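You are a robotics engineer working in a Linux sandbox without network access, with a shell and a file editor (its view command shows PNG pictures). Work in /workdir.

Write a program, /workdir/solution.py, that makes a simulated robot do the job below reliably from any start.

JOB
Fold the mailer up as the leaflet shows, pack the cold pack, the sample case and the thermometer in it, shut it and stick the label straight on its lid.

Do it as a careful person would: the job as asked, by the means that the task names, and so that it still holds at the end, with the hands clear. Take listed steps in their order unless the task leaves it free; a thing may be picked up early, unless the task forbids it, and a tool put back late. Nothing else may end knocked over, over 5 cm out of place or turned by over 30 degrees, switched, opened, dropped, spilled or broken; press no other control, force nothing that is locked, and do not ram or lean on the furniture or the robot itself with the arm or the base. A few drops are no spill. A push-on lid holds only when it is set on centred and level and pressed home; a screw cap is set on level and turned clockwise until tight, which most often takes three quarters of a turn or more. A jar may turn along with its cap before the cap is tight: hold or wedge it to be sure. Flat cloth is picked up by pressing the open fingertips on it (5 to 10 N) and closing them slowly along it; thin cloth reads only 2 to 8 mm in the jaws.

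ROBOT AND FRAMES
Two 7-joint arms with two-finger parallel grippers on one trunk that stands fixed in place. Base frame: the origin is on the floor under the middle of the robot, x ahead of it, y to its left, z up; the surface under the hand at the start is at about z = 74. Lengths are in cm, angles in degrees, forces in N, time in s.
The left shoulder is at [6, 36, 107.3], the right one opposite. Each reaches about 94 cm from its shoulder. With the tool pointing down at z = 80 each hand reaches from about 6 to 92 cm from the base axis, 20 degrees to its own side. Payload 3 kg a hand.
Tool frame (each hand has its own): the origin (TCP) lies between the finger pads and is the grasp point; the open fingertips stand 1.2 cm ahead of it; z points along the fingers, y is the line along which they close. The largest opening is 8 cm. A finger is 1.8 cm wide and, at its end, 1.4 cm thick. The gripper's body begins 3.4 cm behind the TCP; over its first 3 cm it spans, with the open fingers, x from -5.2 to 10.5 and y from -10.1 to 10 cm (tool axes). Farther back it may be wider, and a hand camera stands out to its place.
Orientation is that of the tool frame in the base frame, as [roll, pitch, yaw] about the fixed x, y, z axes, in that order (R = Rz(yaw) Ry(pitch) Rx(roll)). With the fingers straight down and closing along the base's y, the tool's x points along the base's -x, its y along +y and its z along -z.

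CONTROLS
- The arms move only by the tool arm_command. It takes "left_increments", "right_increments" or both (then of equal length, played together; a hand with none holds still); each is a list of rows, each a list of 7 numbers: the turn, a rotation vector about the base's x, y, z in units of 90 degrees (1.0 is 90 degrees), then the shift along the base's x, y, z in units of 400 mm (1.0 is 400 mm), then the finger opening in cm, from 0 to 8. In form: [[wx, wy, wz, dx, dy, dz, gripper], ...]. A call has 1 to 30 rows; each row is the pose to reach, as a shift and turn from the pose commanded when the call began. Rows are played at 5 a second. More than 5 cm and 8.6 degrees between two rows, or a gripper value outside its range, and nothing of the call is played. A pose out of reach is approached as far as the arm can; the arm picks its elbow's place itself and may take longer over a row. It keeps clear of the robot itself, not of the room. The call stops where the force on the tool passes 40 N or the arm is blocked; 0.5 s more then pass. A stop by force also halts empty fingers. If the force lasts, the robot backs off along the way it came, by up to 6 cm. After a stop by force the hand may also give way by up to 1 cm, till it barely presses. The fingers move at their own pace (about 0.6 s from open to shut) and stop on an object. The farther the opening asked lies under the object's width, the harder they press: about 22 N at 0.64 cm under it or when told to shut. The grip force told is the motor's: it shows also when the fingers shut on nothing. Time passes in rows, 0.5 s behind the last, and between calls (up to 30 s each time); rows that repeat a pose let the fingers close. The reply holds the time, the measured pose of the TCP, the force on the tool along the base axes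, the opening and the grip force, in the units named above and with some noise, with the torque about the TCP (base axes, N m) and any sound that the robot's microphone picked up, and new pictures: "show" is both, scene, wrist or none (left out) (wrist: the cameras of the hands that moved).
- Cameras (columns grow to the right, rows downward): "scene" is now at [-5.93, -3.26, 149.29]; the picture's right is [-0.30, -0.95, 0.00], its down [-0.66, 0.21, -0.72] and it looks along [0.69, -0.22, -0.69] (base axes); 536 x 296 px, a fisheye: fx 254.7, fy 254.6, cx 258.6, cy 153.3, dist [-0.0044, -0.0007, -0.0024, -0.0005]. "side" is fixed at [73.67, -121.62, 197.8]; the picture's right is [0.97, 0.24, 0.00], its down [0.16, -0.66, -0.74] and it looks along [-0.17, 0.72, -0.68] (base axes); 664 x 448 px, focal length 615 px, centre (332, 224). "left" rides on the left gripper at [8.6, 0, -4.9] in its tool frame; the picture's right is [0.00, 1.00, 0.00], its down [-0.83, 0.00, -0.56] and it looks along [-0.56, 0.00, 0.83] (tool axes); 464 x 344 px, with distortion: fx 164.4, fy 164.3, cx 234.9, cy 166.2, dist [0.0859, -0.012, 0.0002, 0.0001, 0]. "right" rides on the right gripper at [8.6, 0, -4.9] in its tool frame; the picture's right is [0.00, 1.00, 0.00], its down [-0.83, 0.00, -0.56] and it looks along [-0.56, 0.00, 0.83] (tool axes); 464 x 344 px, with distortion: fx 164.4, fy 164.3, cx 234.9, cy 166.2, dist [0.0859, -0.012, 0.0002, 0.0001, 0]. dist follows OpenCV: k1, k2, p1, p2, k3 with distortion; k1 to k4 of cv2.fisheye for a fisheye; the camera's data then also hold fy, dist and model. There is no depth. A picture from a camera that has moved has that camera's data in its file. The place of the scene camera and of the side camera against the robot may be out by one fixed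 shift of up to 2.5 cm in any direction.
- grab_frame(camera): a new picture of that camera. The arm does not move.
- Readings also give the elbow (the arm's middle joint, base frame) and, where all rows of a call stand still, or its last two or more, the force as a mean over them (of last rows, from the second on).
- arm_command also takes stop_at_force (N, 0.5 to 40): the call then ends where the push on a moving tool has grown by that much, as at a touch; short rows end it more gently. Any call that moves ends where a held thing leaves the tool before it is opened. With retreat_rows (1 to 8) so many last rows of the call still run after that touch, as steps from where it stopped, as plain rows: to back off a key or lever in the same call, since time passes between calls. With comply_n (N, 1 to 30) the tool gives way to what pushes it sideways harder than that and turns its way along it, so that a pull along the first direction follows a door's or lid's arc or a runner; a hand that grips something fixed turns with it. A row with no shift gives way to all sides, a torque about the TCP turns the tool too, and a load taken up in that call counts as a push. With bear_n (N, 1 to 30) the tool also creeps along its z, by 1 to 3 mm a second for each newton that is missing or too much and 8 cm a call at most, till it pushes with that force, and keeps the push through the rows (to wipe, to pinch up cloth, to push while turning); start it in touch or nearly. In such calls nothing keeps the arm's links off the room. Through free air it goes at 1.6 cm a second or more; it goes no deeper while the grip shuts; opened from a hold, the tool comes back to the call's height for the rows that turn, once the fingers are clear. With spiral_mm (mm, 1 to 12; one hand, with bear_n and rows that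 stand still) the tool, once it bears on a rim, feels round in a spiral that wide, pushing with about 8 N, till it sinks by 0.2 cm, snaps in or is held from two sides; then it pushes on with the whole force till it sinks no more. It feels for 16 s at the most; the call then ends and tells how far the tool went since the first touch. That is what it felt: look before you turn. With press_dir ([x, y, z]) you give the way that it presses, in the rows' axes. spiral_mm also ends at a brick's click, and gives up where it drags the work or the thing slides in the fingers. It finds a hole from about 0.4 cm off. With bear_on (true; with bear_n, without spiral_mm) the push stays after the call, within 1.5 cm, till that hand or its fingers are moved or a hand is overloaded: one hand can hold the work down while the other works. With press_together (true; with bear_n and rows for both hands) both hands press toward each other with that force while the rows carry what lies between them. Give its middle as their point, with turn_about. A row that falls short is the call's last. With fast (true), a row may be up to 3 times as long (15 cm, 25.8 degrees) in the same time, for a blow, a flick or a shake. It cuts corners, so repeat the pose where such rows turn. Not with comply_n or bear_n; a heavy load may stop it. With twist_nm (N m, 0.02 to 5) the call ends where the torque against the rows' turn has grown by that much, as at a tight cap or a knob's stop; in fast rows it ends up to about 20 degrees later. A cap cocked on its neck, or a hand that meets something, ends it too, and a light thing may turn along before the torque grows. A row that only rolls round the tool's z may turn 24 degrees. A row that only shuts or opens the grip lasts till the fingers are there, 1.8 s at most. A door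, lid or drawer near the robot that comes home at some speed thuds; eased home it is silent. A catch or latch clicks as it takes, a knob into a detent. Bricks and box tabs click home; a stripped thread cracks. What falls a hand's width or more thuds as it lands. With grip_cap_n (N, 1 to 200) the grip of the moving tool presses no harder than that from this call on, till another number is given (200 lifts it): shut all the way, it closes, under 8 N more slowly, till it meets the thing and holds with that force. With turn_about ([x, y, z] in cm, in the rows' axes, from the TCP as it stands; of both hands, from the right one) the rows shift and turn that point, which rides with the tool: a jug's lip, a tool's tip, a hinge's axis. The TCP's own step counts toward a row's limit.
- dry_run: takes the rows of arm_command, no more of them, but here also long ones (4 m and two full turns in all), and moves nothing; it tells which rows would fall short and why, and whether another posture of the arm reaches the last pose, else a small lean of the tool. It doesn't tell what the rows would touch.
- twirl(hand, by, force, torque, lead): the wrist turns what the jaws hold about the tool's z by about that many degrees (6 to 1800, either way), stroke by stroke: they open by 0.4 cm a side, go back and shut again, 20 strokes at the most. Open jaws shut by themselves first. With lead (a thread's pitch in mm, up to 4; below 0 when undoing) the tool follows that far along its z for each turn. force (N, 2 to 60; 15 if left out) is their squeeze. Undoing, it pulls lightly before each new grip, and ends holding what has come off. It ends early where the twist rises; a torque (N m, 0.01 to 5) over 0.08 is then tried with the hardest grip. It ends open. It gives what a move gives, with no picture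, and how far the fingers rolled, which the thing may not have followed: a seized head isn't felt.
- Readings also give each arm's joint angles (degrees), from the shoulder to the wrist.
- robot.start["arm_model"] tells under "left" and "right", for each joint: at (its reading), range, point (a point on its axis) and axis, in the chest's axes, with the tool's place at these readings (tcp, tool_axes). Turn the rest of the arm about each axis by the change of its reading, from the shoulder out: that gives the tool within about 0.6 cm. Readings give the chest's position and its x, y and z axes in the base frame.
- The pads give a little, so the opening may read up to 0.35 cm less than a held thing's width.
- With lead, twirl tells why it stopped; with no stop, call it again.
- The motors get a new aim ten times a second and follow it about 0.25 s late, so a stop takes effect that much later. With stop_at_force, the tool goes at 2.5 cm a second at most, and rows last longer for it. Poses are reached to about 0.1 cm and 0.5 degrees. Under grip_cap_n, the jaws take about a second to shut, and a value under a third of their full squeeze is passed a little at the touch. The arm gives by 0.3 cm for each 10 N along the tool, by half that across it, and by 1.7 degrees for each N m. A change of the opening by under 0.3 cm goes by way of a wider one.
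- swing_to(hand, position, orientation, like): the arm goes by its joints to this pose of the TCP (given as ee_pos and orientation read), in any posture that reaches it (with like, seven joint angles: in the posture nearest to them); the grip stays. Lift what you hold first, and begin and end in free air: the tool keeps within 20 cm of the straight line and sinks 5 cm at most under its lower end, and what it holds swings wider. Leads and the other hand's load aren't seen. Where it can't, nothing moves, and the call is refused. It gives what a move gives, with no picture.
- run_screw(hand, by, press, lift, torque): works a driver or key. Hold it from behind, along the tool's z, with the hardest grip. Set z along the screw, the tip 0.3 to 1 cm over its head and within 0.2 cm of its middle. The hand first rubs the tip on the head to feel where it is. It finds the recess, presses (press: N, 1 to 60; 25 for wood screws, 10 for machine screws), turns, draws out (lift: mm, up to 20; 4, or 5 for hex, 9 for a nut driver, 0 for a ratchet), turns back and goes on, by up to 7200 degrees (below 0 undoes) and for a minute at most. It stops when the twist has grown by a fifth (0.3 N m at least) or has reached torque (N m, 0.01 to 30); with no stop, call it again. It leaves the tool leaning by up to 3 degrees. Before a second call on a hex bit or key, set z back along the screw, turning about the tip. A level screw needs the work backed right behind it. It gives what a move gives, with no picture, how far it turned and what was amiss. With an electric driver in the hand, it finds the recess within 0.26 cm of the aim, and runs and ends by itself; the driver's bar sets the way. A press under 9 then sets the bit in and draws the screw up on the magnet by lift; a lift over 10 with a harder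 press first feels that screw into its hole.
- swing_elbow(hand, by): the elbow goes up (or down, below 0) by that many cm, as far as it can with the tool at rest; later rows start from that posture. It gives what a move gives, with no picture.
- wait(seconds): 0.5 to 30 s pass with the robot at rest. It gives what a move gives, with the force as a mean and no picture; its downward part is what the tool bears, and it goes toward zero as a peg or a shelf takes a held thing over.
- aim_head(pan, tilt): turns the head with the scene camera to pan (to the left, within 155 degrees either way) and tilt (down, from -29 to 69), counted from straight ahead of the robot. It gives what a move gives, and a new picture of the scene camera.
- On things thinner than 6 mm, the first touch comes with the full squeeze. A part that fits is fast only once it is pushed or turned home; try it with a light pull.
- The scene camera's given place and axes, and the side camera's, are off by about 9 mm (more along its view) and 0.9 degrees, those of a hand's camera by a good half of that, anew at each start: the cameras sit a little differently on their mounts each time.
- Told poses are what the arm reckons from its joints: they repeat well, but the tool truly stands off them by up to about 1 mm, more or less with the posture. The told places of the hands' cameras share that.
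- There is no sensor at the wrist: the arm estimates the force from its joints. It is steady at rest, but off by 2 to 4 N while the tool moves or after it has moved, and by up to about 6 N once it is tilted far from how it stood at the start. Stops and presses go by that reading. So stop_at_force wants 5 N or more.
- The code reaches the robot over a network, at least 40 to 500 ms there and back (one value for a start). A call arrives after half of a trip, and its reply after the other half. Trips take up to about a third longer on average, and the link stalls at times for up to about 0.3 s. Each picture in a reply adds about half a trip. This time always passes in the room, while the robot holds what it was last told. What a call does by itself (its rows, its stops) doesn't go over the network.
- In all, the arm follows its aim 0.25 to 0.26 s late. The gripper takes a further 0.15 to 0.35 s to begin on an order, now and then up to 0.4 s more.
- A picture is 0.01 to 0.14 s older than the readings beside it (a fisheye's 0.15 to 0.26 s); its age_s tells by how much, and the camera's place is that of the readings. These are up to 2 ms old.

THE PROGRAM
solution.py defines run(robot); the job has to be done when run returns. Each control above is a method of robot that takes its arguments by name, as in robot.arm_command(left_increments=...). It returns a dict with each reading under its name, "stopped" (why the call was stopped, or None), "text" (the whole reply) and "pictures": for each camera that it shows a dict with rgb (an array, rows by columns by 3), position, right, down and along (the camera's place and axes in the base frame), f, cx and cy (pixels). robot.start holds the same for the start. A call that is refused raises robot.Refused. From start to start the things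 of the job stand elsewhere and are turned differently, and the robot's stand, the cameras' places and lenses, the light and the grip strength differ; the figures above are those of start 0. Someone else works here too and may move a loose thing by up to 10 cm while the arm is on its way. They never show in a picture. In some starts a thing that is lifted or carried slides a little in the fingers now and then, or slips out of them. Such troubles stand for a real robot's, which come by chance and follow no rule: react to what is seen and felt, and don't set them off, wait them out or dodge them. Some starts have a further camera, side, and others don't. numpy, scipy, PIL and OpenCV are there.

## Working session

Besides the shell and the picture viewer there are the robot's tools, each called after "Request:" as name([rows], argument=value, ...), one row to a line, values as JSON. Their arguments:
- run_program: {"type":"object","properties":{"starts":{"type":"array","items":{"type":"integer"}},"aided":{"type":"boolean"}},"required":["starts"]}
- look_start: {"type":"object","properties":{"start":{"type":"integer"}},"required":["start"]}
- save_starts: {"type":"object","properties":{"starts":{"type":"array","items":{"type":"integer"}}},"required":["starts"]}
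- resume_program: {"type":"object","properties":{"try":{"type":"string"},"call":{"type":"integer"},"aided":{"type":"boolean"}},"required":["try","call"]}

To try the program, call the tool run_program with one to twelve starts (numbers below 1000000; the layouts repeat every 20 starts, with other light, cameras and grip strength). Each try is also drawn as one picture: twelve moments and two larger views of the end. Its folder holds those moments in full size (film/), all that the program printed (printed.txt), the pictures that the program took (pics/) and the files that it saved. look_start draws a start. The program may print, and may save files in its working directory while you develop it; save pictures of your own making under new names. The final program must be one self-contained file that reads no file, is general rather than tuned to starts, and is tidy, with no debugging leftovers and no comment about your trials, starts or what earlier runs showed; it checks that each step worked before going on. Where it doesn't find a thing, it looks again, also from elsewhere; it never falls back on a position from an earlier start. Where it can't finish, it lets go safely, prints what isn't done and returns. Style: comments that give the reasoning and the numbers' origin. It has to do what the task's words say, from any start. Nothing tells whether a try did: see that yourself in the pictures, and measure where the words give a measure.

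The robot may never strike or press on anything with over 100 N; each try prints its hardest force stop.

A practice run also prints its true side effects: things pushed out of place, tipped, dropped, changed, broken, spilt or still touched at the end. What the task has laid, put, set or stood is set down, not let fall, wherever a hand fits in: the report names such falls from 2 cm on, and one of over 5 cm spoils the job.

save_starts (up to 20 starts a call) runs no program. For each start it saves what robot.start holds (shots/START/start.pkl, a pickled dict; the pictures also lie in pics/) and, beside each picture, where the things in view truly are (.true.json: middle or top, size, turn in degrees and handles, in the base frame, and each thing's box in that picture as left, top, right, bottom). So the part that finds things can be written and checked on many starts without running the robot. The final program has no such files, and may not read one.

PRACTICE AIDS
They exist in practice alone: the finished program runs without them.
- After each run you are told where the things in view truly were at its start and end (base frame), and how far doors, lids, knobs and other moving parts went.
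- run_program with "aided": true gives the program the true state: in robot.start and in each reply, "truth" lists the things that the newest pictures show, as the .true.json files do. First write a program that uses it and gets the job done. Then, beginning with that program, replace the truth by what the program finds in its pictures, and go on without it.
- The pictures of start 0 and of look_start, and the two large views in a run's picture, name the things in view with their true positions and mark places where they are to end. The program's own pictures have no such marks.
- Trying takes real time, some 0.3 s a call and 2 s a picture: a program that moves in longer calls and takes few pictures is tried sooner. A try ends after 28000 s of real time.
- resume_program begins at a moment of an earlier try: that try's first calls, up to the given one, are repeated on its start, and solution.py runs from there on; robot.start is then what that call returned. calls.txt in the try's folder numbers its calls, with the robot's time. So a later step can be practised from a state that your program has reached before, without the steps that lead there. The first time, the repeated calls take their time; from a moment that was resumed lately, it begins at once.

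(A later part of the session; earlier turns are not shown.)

```bash
cd /workdir; cat src/p7_pack.py src/p8_run.py; cat src/x.py; cat src/dbg.py
```

```text
# ------------------------------------------------------------------ packing, shutting, labelling

# Per item: the fingertips' height over its foot when it is gripped; in the box its u, the hand's
# lean (which lifts the hand's body over the nearer side wall) and the fingertips' height.
STOWAGE = {'cold pack': (0.45, 4.6, 11, 1.9), 'sample case': (0.45, -4.6, -11, 1.9),
           'thermometer': (0.55, 0, 0, 2.55)}
HAND_RADIUS = 11.5


class Packer(Folder):
    """Packs the box and shuts it."""

    def __init__(self, rig):
        super().__init__(rig)
        self.picked_at = None   # where the left hand took up the item that it carries
        self.inside = None      # what the box looked like inside before that item

    def easiest(self, poses):
        """The easiest of some poses for the left hand, and its strain; nearness to the wall adds to it."""
        def strain(pose):
            gap = self.wall - (pose.tip + np.concatenate(hand_shape(0)) @ pose.R.T)[:, 1].max()
            way = self.gate(pose, 16), raised(pose, 6), pose
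            return HARD * max(0, 1.5 - gap) + self.rig.posture('left', *way)[1]
        return min(((pose, strain(pose)) for pose in poses), key=lambda option: option[1])

    def grasps(self, name):
        return [self.items[name].pose(STOWAGE[name][0] * Z, axes(camera), ITEMS[name][0] + 2.2)
                for camera in (90, -90)]

    def free_spot(self, name):
        """The nearest spot for an item that the left hand can reach and get its fingers round."""
        room = np.minimum(self.room_for(name), self.clearance())
        reach = np.linalg.norm((GRID - self.rig.arms['left'].shoulder)[..., :2], axis=-1)
        usable = (self.table_top(7) & (GRID_Y < self.wall - HAND_RADIUS - 1) & (GRID_Y > 18)
                  & (reach > 35) & (reach < 68))
        cost = (10 * np.maximum(0, np.hypot(*ITEMS[name][:2]) / 2 + 2 - room)
                + np.linalg.norm(GRID - self.items[name].origin, axis=-1))
        return GRID[usable][cost[usable].argmin()]

    def gate(self, pose, height):
        """The nearest pose at a height where the left hand can turn, off the wall and its shoulder."""
        return pose._replace(tip=BASE.point([max(pose.tip[0], 43), min(pose.tip[1], self.wall - 17), height]))

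    def reach_item(self, name, hover):
        """Brings the left hand over an item and looks again; tells whether it still lies there."""
        rig, item = self.rig, self.items[name]
        if rig.distance({'left': hover}) > 12:
            self.leave_table(16)
            rig.swing('left', self.gate(hover, 16), hover, raised(hover, -6))
        rig.move('left', hover._replace(grip=8), rest=2)
        if not self.spot_item(name, rig.look('left'), distance_to(GRID, item, footprint(name)) < 5):
            self.leave_table(16)
            self.find_item(name)
            return False
        return apart(item, self.items[name], 180) < 3

    def leave_table(self, height):
        if self.rig.aim['left'].tip[2] < TABLE_Z + height:
            self.rig.rise('left', 4)
            self.rig.move('left', self.gate(self.rig.aim['left'], height), step=2.5)

    def draw_out(self, name):
        """The hand can't stand upright over this item: draws it out under its leaning fingertips."""
        item, spot, (_, length, height) = self.items[name], self.free_spot(name), ITEMS[name]
        leading_end = np.clip(item.local(spot)[1], 2 - length / 2, length / 2 - 2)
        contact = item.point([0, leading_end, height + 0.4])
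        pose, _ = self.easiest(Pose(contact + R @ (np.sign(R[2].round(2)) * [HALF_WIDTH, FINGER, 0]), R, 0)
                               for R in (axes(90, -70, 30), axes(-110, -70, 30), axes(-90, -55, 30), axes(0, 0, 30)))
        if self.reach_item(name, raised(pose, 6)):
            self.rig.press('left', pose._replace(tip=pose.tip + self.items[name].origin - item.origin), 4)
            self.rig.shift('left', spot - self.items[name].origin, step=0.3)
            self.rig.rise('left', 7)
            self.items[name] = Frame(*spot[:2], item.yaw)

    def pick(self, name):
        for _ in range(6):
            pose, strain = self.easiest(self.grasps(name))
            if strain > HARD / 4:
                self.draw_out(name)
            elif self.reach_item(name, raised(pose, 6)):
                pose, strain = self.easiest([min(self.grasps(name), key=lambda p: self.rig.distance({'left': p}))])
                if strain < HARD:
                    self.rig.move('left', raised(pose, 3), pose, step=1.5)
                    self.rig.grip('left', 0)
                    self.picked_at = pose
                    return self.feel_item(name)
        raise Failed(f'the hand does not get at the {name}')

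    def feel_item(self, name):
        if abs(self.rig.opening('left') - ITEMS[name][0]) > 0.5:
            raise Failed(f'the {name} is not in the fingers')

    def release(self, by):
        self.picked_at = None
        self.rig.grip('left', self.rig.opening('left') + by)

    def put_back(self):
        """Sets a carried item down where it came from."""
        rig, pose = self.rig, self.picked_at
        if pose and rig.opening('left') > 1:
            above = Pose(pose.tip + 3 * Z, pose.R, 0)
            if rig.distance({'left': above}) > 6:
                self.leave_table(12)
                rig.swing('left', self.gate(above, 12), above)
            rig.move('left', above)
            rig.touch('left', 3)
            self.release(1.5)
        self.picked_at = None

    def clearance(self):
        """How far each point of the grid is from where the mailer is, or is going to be folded."""
        if self.folds['right outer'] > 45:
            return distance_to(GRID, self.box, [rect(-19, 19, -7, 8)])   # with room for a hand's body
        place, room = self.box.place(), distance_to(GRID, self.box, [rect(-5, 5, -16, 0)])
        for step in ('back wall', 'left flap', 'right ears', 'left roll'):
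            for place in [place] + self.way(place, step):
                room = np.minimum(room, distance_to(GRID, Frame(*place), FLAT if step == 'back wall' else FLAPS))
        return room

    def make_way(self):
        """Sets aside the items that lie where the blank is going to be turned and folded."""
        room = self.clearance()
        for name in sorted(self.items, key=lambda name: -self.items[name].origin[1]):
            if room[distance_to(GRID, self.items[name], footprint(name)) < 0.5].min() < 1:
                self.pick(name)
                item, spot = self.items[name], self.free_spot(name)
                for by in (3 * Z, spot - item.origin, -2 * Z):   # just over the other items
                    self.rig.shift('left', by, step=1.5)
                self.feel_item(name)
                self.rig.touch('left', 0.95)
                self.release(1.6)
                self.items[name] = Frame(*spot[:2], item.yaw)
                self.leave_table(12)
        self.rig.home('left')

    def look_inside(self):
        """The tints at each square centimetre inside the box, always seen from the same place."""
        view = self.rig.look_at('left', self.box.point([0, 0, 2]), self.box.yaw - 90, 22, 34)
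        spots = np.dstack(np.meshgrid(np.arange(-8.5, 9), np.arange(-5., 6), 2))
        return sample(view.tints(), view.project(self.box.point(spots)))

    def in_box(self, name):
        """Whether the inside has changed over much of an item's area; glare spoils its own colour."""
        now = self.look_inside()
        changed = np.linalg.norm((now - self.inside) * [1, 1, 0.4], axis=-1) > 0.25
        if changed.sum() < 0.5 * np.prod(ITEMS[name][:2]):
            return False
        self.inside = now
        return True

    def pack(self, name):
        rig, (_, u, lean, z) = self.rig, STOWAGE[name]
        self.watch('right')
        if self.inside is None:
            self.inside = self.look_inside()
        if name in self.items or not self.in_box(name):   # one that slipped may have landed inside
            self.find_item(name)
            self.pick(name)
            del self.items[name]
            R = axes(-90, 180, lean)
            self.leave_table(12)
            for spot in ([-28, -4, 12], [u, -1, 10]):   # it turns at the first, clear of the lid's wing
                self.feel_item(name)
                box = self.approach('left', lambda box: box.pose(spot, R))
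            self.feel_item(name)
            rig.move('left', box.pose([u, 0.4, 9], R), box.pose([u, 0.4, z + 2.4], R), step=1.5)
            rig.touch('left', 2.4, 8)
            self.release(0.55)
            rig.draw_back('left', 9)
            rig.move('left', box.pose([-8, -6, 22], axes(-90), 8))
            if not self.in_box(name):
                raise Failed(f'the {name} is not in the box')

    def take_side(self, hand):
        if self.holder != hand:
            self.let_go()
            self.watch(hand)
            box = self.approach(hand, lambda box: side_pose(box, hand, 4, 7))
            self.rig.move(hand, side_pose(box, hand, 4, 4), side_pose(box, hand, 3))
            self.pinch(hand, side_pose(box, hand), 3 * CARD)
        self.carry(self.way(self.box.place(), 'box'))
        self.watch(OTHER[hand])

    def fold_wing(self, hand):
        """Pushes a wing round and pinches it nearly flat on the lid; it then stays square."""
        self.take_side(OTHER[hand])
        rig, box = self.rig, self.box
        aside = raised(wing_pose(box, hand, 0, -4, 3), 6)
        rig.swing(hand, aside._replace(tip=aside.tip - 7 * box.R[:, 1]))
        rig.move(hand, aside, wing_pose(box, hand, 0, 1.2, 3), wing_pose(box, hand, 0, 1.2))
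        rig.move(hand, *[wing_pose(box, hand, a) for a in (15, 30, 50, 70, 90, 110, 130, 155)], step=0.6)
        rig.move(hand, lid_edge_pose(box, hand, 6.3, -0.45, 1.05), rest=3)
        rig.move(hand, *[wing_pose(box, hand, a) for a in (155, 130, 110, 91)],
                 wing_pose(box, hand, 90, 0, 2), step=0.6)
        rig.move(hand, aside._replace(tip=aside.tip - 7 * box.R[:, 1]))
        self.folds[hand + ' wing'] = 90
        self.check(hand, **{hand + '_wing': 75})

    def fold_tuck(self):
        """Creases the tuck far enough for a finger to get behind it."""
        self.take_side('left')
        rig, box = self.rig, self.box
        rig.move('right', tuck_pinch_pose(box, 90, 0, 6, 9), tuck_pinch_pose(box, 90, 0, 6))
        if abs(rig.grip('right', 0) - CARD) > 0.2:
            raise Failed('the fingers have missed the tuck')
        rig.move('right', *[tuck_pinch_pose(box, *angles) for angles in
                            ((92, 15), (98, 35), (105, 55), (112, 72), (95, 35))], turn=4)
        rig.grip('right', 3)
        rig.draw_back('right', 6)
        self.folds['tuck'] = 32
        self.check('right', tuck=22)

    def shut_lid(self):
        """One finger on the tuck brings the lid down and steers the tuck in behind the front wall."""
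        rig = self.rig
        if self.folds['lid'] < 15:
            self.take_side('right')
            self.let_go()
        self.watch('left')
        box = self.approach('left', lambda box: box.pose([0, 9, 28], axes(180)))
        if self.crowding(box.place(), [rect(-11, 11, 0, 16)]) > 1.5:
            raise Failed('there is no room for a hand behind the box')

        def steer(*stages):   # a lid that is partly down already is taken from where it is
            rig.move('left', *[tuck_push_pose(box, min(lid, 95 - self.folds['lid']), max(tuck, self.folds['tuck']), *gap)
                               for lid, tuck, *gap in stages], step=0.6, turn=4)

        def backstop(u, v, z):   # the right hand keeps the box from sliding away under that push
            return box.pose([u, 7.55 + v, 5.3 + z], axes(90, 90, 28), 8)
        steer((95, 33, 1), (95, 38), (93, 52), (90, 68), (87, 86), (82, 97), (72, 106), (56, 110))
        rig.swing('right', backstop(26, 2, 14))
        rig.move('right', backstop(0, 2.5, 3), backstop(0, 1.5, 0))
        rig.move('right', backstop(0, 0, 0), step=0.5)
        steer((46, 112), (36, 112), (27, 112), (22, 109), (19, 105))
        # The tuck is in. The fingers go down before the wall, so that the hand's body shuts the lid.
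        rig.move('left', *[box.pose([0, -10.2, z], rot(X, 5) @ axes(180, 180, lean))
                           for z, lean in ((6.5, 20), (2.6, 0))], step=0.4, turn=3)
        rig.touch('left', 1.8, 12)
        rig.rise('left', 16)
        rig.move('right', backstop(0, 2.5, 3), backstop(26, 2, 14))
        self.folds.update(lid=90, tuck=89, back=90)
        self.check('left', lid=84, tuck=75)


# The label is held 1.5 cm from its free end, sloping down from the fingers: the least slope at
# which the hand's body clears the table.
PINCH, SLOPE = -3.25, 42


class Labeller(Packer):
    """Takes the label from its feeder to the lid."""

    def __init__(self, rig):
        super().__init__(rig)
        self.hold = None   # of the label in the right hand: its shift (u, v), and the hand's turn on it

    def label_pose(self, frame, v, z, grip=0):
        """The pose that brings the label's pinched spot to (v, z) over a frame, in line with it."""
        *shift, turn = self.hold
        return frame.pose([0, v, z] - rot(X, -SLOPE) @ [*shift, 0],
                          rot(X, 90 - SLOPE) @ axes(180 * (turn > 0), 0, turn), grip)

    def label_place(self):
        """As in the leaflet: upright on the lid, a little right of its middle."""
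        return Frame(*self.box.point(1.5 * X)[:2], self.box.yaw, TABLE_Z + LID_TOP)

    def peel_label(self):
        rig = self.rig
        rig.home('left')

        def astride(back, grip, up=0):
            return self.label_pose(self.label, -2.35 - back * cosd(SLOPE), back * sind(SLOPE) + up, grip)

        def way_in():
            above = astride(3.5, 5, 5)
            return above._replace(tip=above.tip - 8 * above.R[:, 2]), above, astride(3.5, 5), astride(1.2, 5)

        def strain(turn):   # the fingers come from the left corner: the arm can't get straight before the feeder
            self.hold = (0, 0, turn)
            return abs(turn) + rig.posture('right', *way_in(), astride(0, 0, 8))[1]
        self.see_label()
        self.hold = (0, 0, min((-45, -54, -62, -70), key=strain))
        rig.swing('right', *way_in())
        rig.move('right', *way_in(), step=1)
        rig.move('right', astride(1.2, 2.5, 0.2), rest=3)
        rig.move('right', astride(1.2, 0, 0.6), rest=3)
        rig.move('right', *[self.label_pose(self.label, *spot) for spot in
                            ((-3.25, 1.8), (-2.95, 2.8), (-2.45, 4.8), (-2.25, 7.8))], step=0.3)
        rig.draw_back('right', 8)

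    def holds_label(self):
        return self.hold is not None and self.rig.opening('right') < 0.15

    def inspect(self, hover):
        """The left camera, from behind, measures the box's place and how the label sits in the hand."""
        for azimuth, pitch, distance in ((15, 0, 36), (25, -10, 38), (5, 10, 38)):
            view = self.rig.look_at('left', hover.point(-3 * Z), azimuth, pitch, distance)
            held = hover.hinged(PINCH, -SLOPE)

            def draw(values):
                u, v, turn, droop = values
                corners = (block_shape(LABEL)[0] - PINCH * Y) @ (rot(X, -droop) @ rot(Z, turn)).T
                return [view.pixels([corners + [u, v + PINCH, 0]], held)]
            guesses = itertools.product((-1, 0, 1), (0, 1), range(-40, 41, 10), (0, 10))
            guess = max(guesses, key=lambda values: view.votes['paper'][
                fill(view.votes['paper'].shape, [draw(values)[0][0] / 2]) > 0].sum())
            off, share = fit_outline([view], 'paper', draw, guess, np.array([1, 0.5, 10, 5]), (5, 4, 3))
            if self.see_box(view) and share > 0.6:
                return off[:3]
        raise Failed('the label is not in sight in the fingers')

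    def roll_label_on(self, frame):
        """The far end lands first, and the label bends as the fingers come down."""
        self.rig.move('right', self.label_pose(frame, -0.8, 9))
        self.rig.move('right', *[self.label_pose(frame, *spot) for spot in
                                 ((-0.8, 6.3), (-1.95, 5), (-2.75, 3.6), (-3.1, 2.5), (-3.15, 1.8))], step=0.3)

    def leave_label(self, frame):
        self.rig.move('right', self.label_pose(frame, -2.75, 2.25, 1.2), rest=3)
        self.rig.move('right', self.label_pose(frame, -8, 2.25, 1.2), step=0.25)
        self.hold = None

    def lay_label(self):
        rig = self.rig
        if not self.holds_label():
            self.watch('left')
            self.peel_label()
        for _ in range(3):
            place = self.label_place()
            hover = Frame(*place.point(2.25 * Y)[:2], place.yaw, place.origin[2] + 10)
            rig.travel('right', self.label_pose(hover, PINCH, 0))
            u, v, turn = self.inspect(hover)
            self.hold = np.add(self.hold, (u, v, -turn))
            if apart(place, self.label_place()) < 1 and abs(turn) < 5:
                break
        place = self.label_place()
        self.roll_label_on(place)
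        # The glue clings to the lower finger too, so the other hand pins the far end down first.
        rig.press('left', place.pose([0, 3.1, 1.2], axes(90, 90, 35), 1.5), 5)
        self.leave_label(place)
        rig.draw_back('right', 6)
        rig.draw_back('left', 16)

    def press_label(self):
        rig = self.rig
        for hand in HANDS:
            rig.rise(hand, 16)
            rig.home(hand)
        label = self.see_stuck_label()
        rig.travel('left', label.pose([0, 3.8, 6], axes(-90), 2))
        for v in (3.8, 1.9, 0, -1.9, -3.8):   # a fingertip's width at a time, toward the loose end
            rig.move('left', label.pose([0, v, 2.5], axes(-90), 2), label.pose([0, v, 0.6], axes(-90), 2))
            rig.touch('left', 1.5, 6)
            rig.rise('left', 9)
        self.see_stuck_label()

    def see_stuck_label(self):
        self.rig.rise('left', 18)
        self.check('left', lid=82)
        place = self.label_place()
        for turn, pitch in ((-90, 25), (-135, 10)):
            view = self.rig.look_at('left', place.origin, place.yaw + turn, pitch, 26)
            label, share = fit_block(view, 'paper', LABEL, place, 2)
            if share > 0.6 and abs(wrap(label.yaw - place.yaw, 180)) < 8 and apart(label, place, 180) < 4:
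                return Frame(*label.origin[:2], place.yaw, place.origin[2])
        raise Failed('the label does not lie straight on the lid')

    def back_off(self):
        """Takes both hands off whatever they touch and parks them, as far as that can be done."""
        rig = self.rig
        with suppress(Failed, rig.robot.Refused):
            self.put_back()
        for hand in sorted(HANDS, key=lambda hand: (hand == self.holder, -rig.pose(hand).tip[2])):
            with suppress(Failed, rig.robot.Refused):
                rig.sync(hand)
                if hand == self.holder:
                    self.let_go()
                elif rig.aim[hand].tip[2] < TABLE_Z + 22:
                    if rig.opening(hand) > 0.15:
                        rig.grip(hand, min(8, rig.opening(hand) + 3))
                    rig.draw_back(hand, 7)
                rig.rise(hand, 22)
                rig.home(hand)


def run(robot):
    job = Labeller(Rig(robot))
    todo = steps(job)
    while todo:
        name, step, *args = todo[0]
        for _ in range(TRIES):
            try:
                step(*args)
                break
            except (Failed, robot.Refused) as why:
                print(f'Could not {name}: {why}.')
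                job.back_off()
        else:
            if job.holds_label():   # back onto the feeder with it
                with suppress(Failed, robot.Refused):
                    job.roll_label_on(job.label)
                    job.leave_label(job.label)
                job.back_off()
            print('Not done: ' + ', '.join(name for name, *_ in todo) + '.')
            return
        del todo[0]


def steps(job):
    return [('find the things', job.survey),
            ('make room for the blank', job.make_way),
            ('fold the front wall', job.lift_front_wall),
            ('fold the back wall', job.fold_back_wall),
            ('fold the left ears', job.fold_left_ears),
            ('raise the left flap', job.raise_left_flap),
            ('bend the right ears', job.bend_right_ears),
            ('lock the left side', job.lock_left_side),
            ('fold the right ears', job.fold_right_ears),
            ('raise the right flap', job.raise_right_flap),
            ('lock the right side', job.lock_right_side),
            *[(f'pack the {name}', job.pack, name) for name in ITEMS],
            ('fold the right wing', job.fold_wing, 'right'),
            ('fold the tuck', job.fold_tuck),
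            ('fold the left wing', job.fold_wing, 'left'),
            ('shut the lid', job.shut_lid),
            ('lay the label on', job.lay_label),
            ('press the label on', job.press_label),
            ('take the hands away', job.back_off)]
def run(robot):
    job=Labeller(Rig(robot)); rig=job.rig; box=job.box=Frame(48,-1,-90); h='left'; s=-1
    for g in HANDS: rig.sync(g)
    rig.aim[h]=box.pose([-(10.45-0.45),0,3.25],mirrored(h,-90,0,-6)); rig.aim['right']=rig.aim['right']._replace(grip=1.2)
    P=lambda t: peek(f'{t} z{rig.pose(h).tip[2]-74:.2f} f{fm(rig.force(h),0)} o{rig.opening(h)} c{rig.clicks}',('side','scene','left','right'))
    P('rocked')
    rig.grip(h,1.3); P('open')
    rig.move(h, box.pose([9.95 * s, 0, 2.5], axes(-90), 1.3), step=0.2, turn=2); P('low')
    rig.move(h, box.pose([9.95 * s, 0, 1.6], axes(-90), 1.3), step=0.2, turn=2); P('press')
    rig.grip(h,0); P('shut')


# ---- development only ----
import pickle, traceback, builtins, time, base64
def log(*a):
    with open('log.txt','a') as f: f.write(' '.join(map(str,a))+'\n')
def print(*a): log('PRINT',*a)
def fm(a,n=1): return ','.join(f'{x:.{n}f}' for x in np.ravel(a))
TRUTH={}; NEW={}; COUNT=[0,0]; JOB=[]
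def short(n): return ''.join(w[0] for w in n.split()).upper()
def tname(n):
    w=n.split()[-1]
    return 'mailer '+{'front':'front wall','back':'back wall','tuck':'tuck flap'}.get(n, n.replace('outer','outer wall').replace('inner','inner wall').replace('top','wall top').replace('wing','lid wing'))
class Spy:
    def __init__(s,r):
        s.r=r; s.start=dict(r.start); s.Refused=r.Refused; s.note(r.start)
        s.start.setdefault('arm_model',AM)
    def note(s,r):
        if r.get('truth'):
            NEW.clear(); NEW.update({t['name']:t for t in r['truth']}); TRUTH.update(NEW)
    def __getattr__(s,n):
        def f(**k):
            COUNT[1]+=1
            r=getattr(s.r,n)(**k); s.note(r)
            if n!='grab_frame':
                with open('moves.pkl','ab') as f: pickle.dump((n,k,{a:b for a,b in r.items() if a not in('pictures','truth')}),f)
                extra=[l for l in r['text'].split('\n') if not l.startswith(('clock','left_','right_','chest','head pan','left joints allow','right joints allow','stops so far','hardest press')) and 'as was asked' not in l]
                fr=[f for f in traceback.extract_stack() if f.name in vars(Packer) or f.name in vars(Labeller) or f.name in vars(Folder) or f.name in vars(Scene)]
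                at=' '.join(f'{f.name}:{f.lineno}' for f in fr[-2:])
                if extra: log('   TEXT',COUNT[1],at,' | '.join(extra)[:170])
                if r['left_elbow'][1]>41.5: log('   ELBOW',COUNT[1],at,fm(r['left_elbow'],0))
                F=[np.linalg.norm(r[h+'_contact_force']) for h in HANDS]
                with open('trace.txt','a') as f: f.write(f"{COUNT[1]} {at} "+' '.join(f"{h[0]}:{fm(r[h+'_ee_pos'],2)} f{fm(r[h+'_contact_force'],0)} o{r[h+'_opening']} q{fm(np.array(r[h+'_joint angles'])[2:],0)}" for h in HANDS)+'\n')
            return r
        return f
_init=Rig.__init__
Rig.__init__=lambda s,r:_init(s,Spy(r))
def state(j): return {**{k:(v.place().tolist()+[v.origin[2]] if isinstance(v,Frame) else v) for k,v in vars(j).items() if k not in('rig','items','picked_at')},'items':{n:f.place() for n,f in j.items.items()},'mount':j.rig.mount,'cast':j.rig.cast,'aim':{h:tuple(p) for h,p in j.rig.aim.items()},'count':list(COUNT)}
_sinit=Folder.__init__
def sinit(s,rig):
    _sinit(s,rig); JOB.append(s)
    if RESUME:
        d=pickle.loads(base64.b64decode(RESUME)); COUNT[:]=d.pop('count')
        rig.mount,rig.cast=d.pop('mount'),d.pop('cast'); rig.aim={h:Pose(*p) for h,p in d.pop('aim').items()}
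        s.items={n:Frame(*p) for n,p in d.pop('items').items()}; s.box=Frame(*d.pop('box')); s.label=Frame(*d.pop('label')); vars(s).update(d)
Folder.__init__=sinit
_look=Rig.look
def look(s,hand):
    NEW.clear(); v=_look(s,hand); COUNT[0]+=1
    r=dict(s.reading); r.update(truth=list(NEW.values()),mount=s.mount,cast=s.cast,hand=hand,state=state(JOB[0]),pictures={hand:r['pictures'][hand]})
    pickle.dump(r,open(f'k{COUNT[0]:03d}.pkl','wb'))
    return v
Rig.look=look
def err(F,n,period=360):
    if n not in NEW: return fm(F.place())
    t=NEW[n]; return fm(F.place(),0)+' err '+fm([*(F.origin[:2]-t['centre'][:2]),wrap(F.yaw-t['yaw'],period)])
_fit=Scene.fit_box; SH=[0]
def fit(s,*a):
    r=_fit(s,*a); SH[0]=max(SH[0],r[1]); return r
Scene.fit_box=fit
_see=Scene.see_box; LAST={}
def see(s,view,*unsure):
    SH[0]=0; ok=_see(s,view,*unsure); out=[]
    for n,a in s.folds.items():
        t=NEW.get(tname(n),{}).get('now')
        if n in unsure or (t is not None and (abs(t-LAST.get(n,0))>4)): out.append(f'{short(n)}={a:.0f}'+('' if t is None else f'/{t:.0f}')); LAST[n]=t or 0
    log(f'  k{COUNT[0]}{view.hand[0]} {SH[0]:.2f}',err(s.box,'mailer'),*out); return ok
Scene.see_box=see
_fb=fit_block
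def fit_block(view,m,*a):
    F,sh=_fb(view,m,*a); log(f'  k{COUNT[0]} {m} {sh:.2f}',err(F,'label' if m=='paper' else [n for n in ITEMS if ITEMS[n]==a[0]][0],180)); return F,sh
_ins=Labeller.inspect
def ins(s,h):
    r=_ins(s,h); log('  inspect',fm(r),NEW.get('label',{}).get('centre'),NEW.get('label',{}).get('yaw'),'hold',fm(s.hold)); return r
Labeller.inspect=ins
_fo=fit_outline
def fit_outline(v,m,*a):
    r=_fo(v,m,*a)
    if len(r[0])==4: log('  fit',fm(r[0]),round(r[1],2))
    return r
_steps=steps
def steps(job):
    def wrapped(i,name,step):
        def f(*a):
            log(f'== {i} {name} call {COUNT[1]} t={job.rig.reading["clock"]:.0f}')
            if i: pickle.dump(state(job),open(f'state{i}_{COUNT[1]}.pkl','wb'))
            try: step(*a)
            except Exception as e:
                log('FAIL',repr(e)[:200],*[f'{f.name}:{f.lineno}' for f in traceback.extract_tb(e.__traceback__)[1:]])
                for c in ('side','scene','left','right'):
                    try: cv2.imwrite(f'fail{COUNT[1]}_{c}.png',job.rig.robot.grab_frame(camera=c)['pictures'][c]['rgb'][:,:,::-1])
                    except Exception: pass
                log('  truth',*[f"{short(n)[1:]}={t['now']:.0f}" for n,t in sorted(TRUTH.items()) if abs(t.get('now',0))>2],TRUTH.get('mailer',{}).get('centre'),TRUTH.get('mailer',{}).get('yaw'))
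                raise
            if not i: log('  table',job.edge,job.leaflet,job.wall,job.leaflet_end,'label',fm(job.label.place()),'mount',fm(job.rig.mount['left']),fm(job.rig.mount['right']))
        return f
    return [(n,wrapped(i,n,s),*a) for i,(n,s,*a) in enumerate(_steps(job))][FIRST:LAST_STEP+1]
def peek(tag,cams=('side','scene'),pat=''):
    r=JOB[0].rig.robot; seen={}
    for c in cams:
        try: cv2.imwrite(f'peek{COUNT[1]}_{c}.png',r.grab_frame(camera=c)['pictures'][c]['rgb'][:,:,::-1]); seen.update(NEW)
        except Exception: pass
    log('  peek',COUNT[1],tag,*[f"{short(n)[1:]}={t['now']:.1f}" for n,t in sorted(seen.items()) if abs(t.get('now',0))>2 and pat in n],seen.get('mailer',{}).get('centre'))
```

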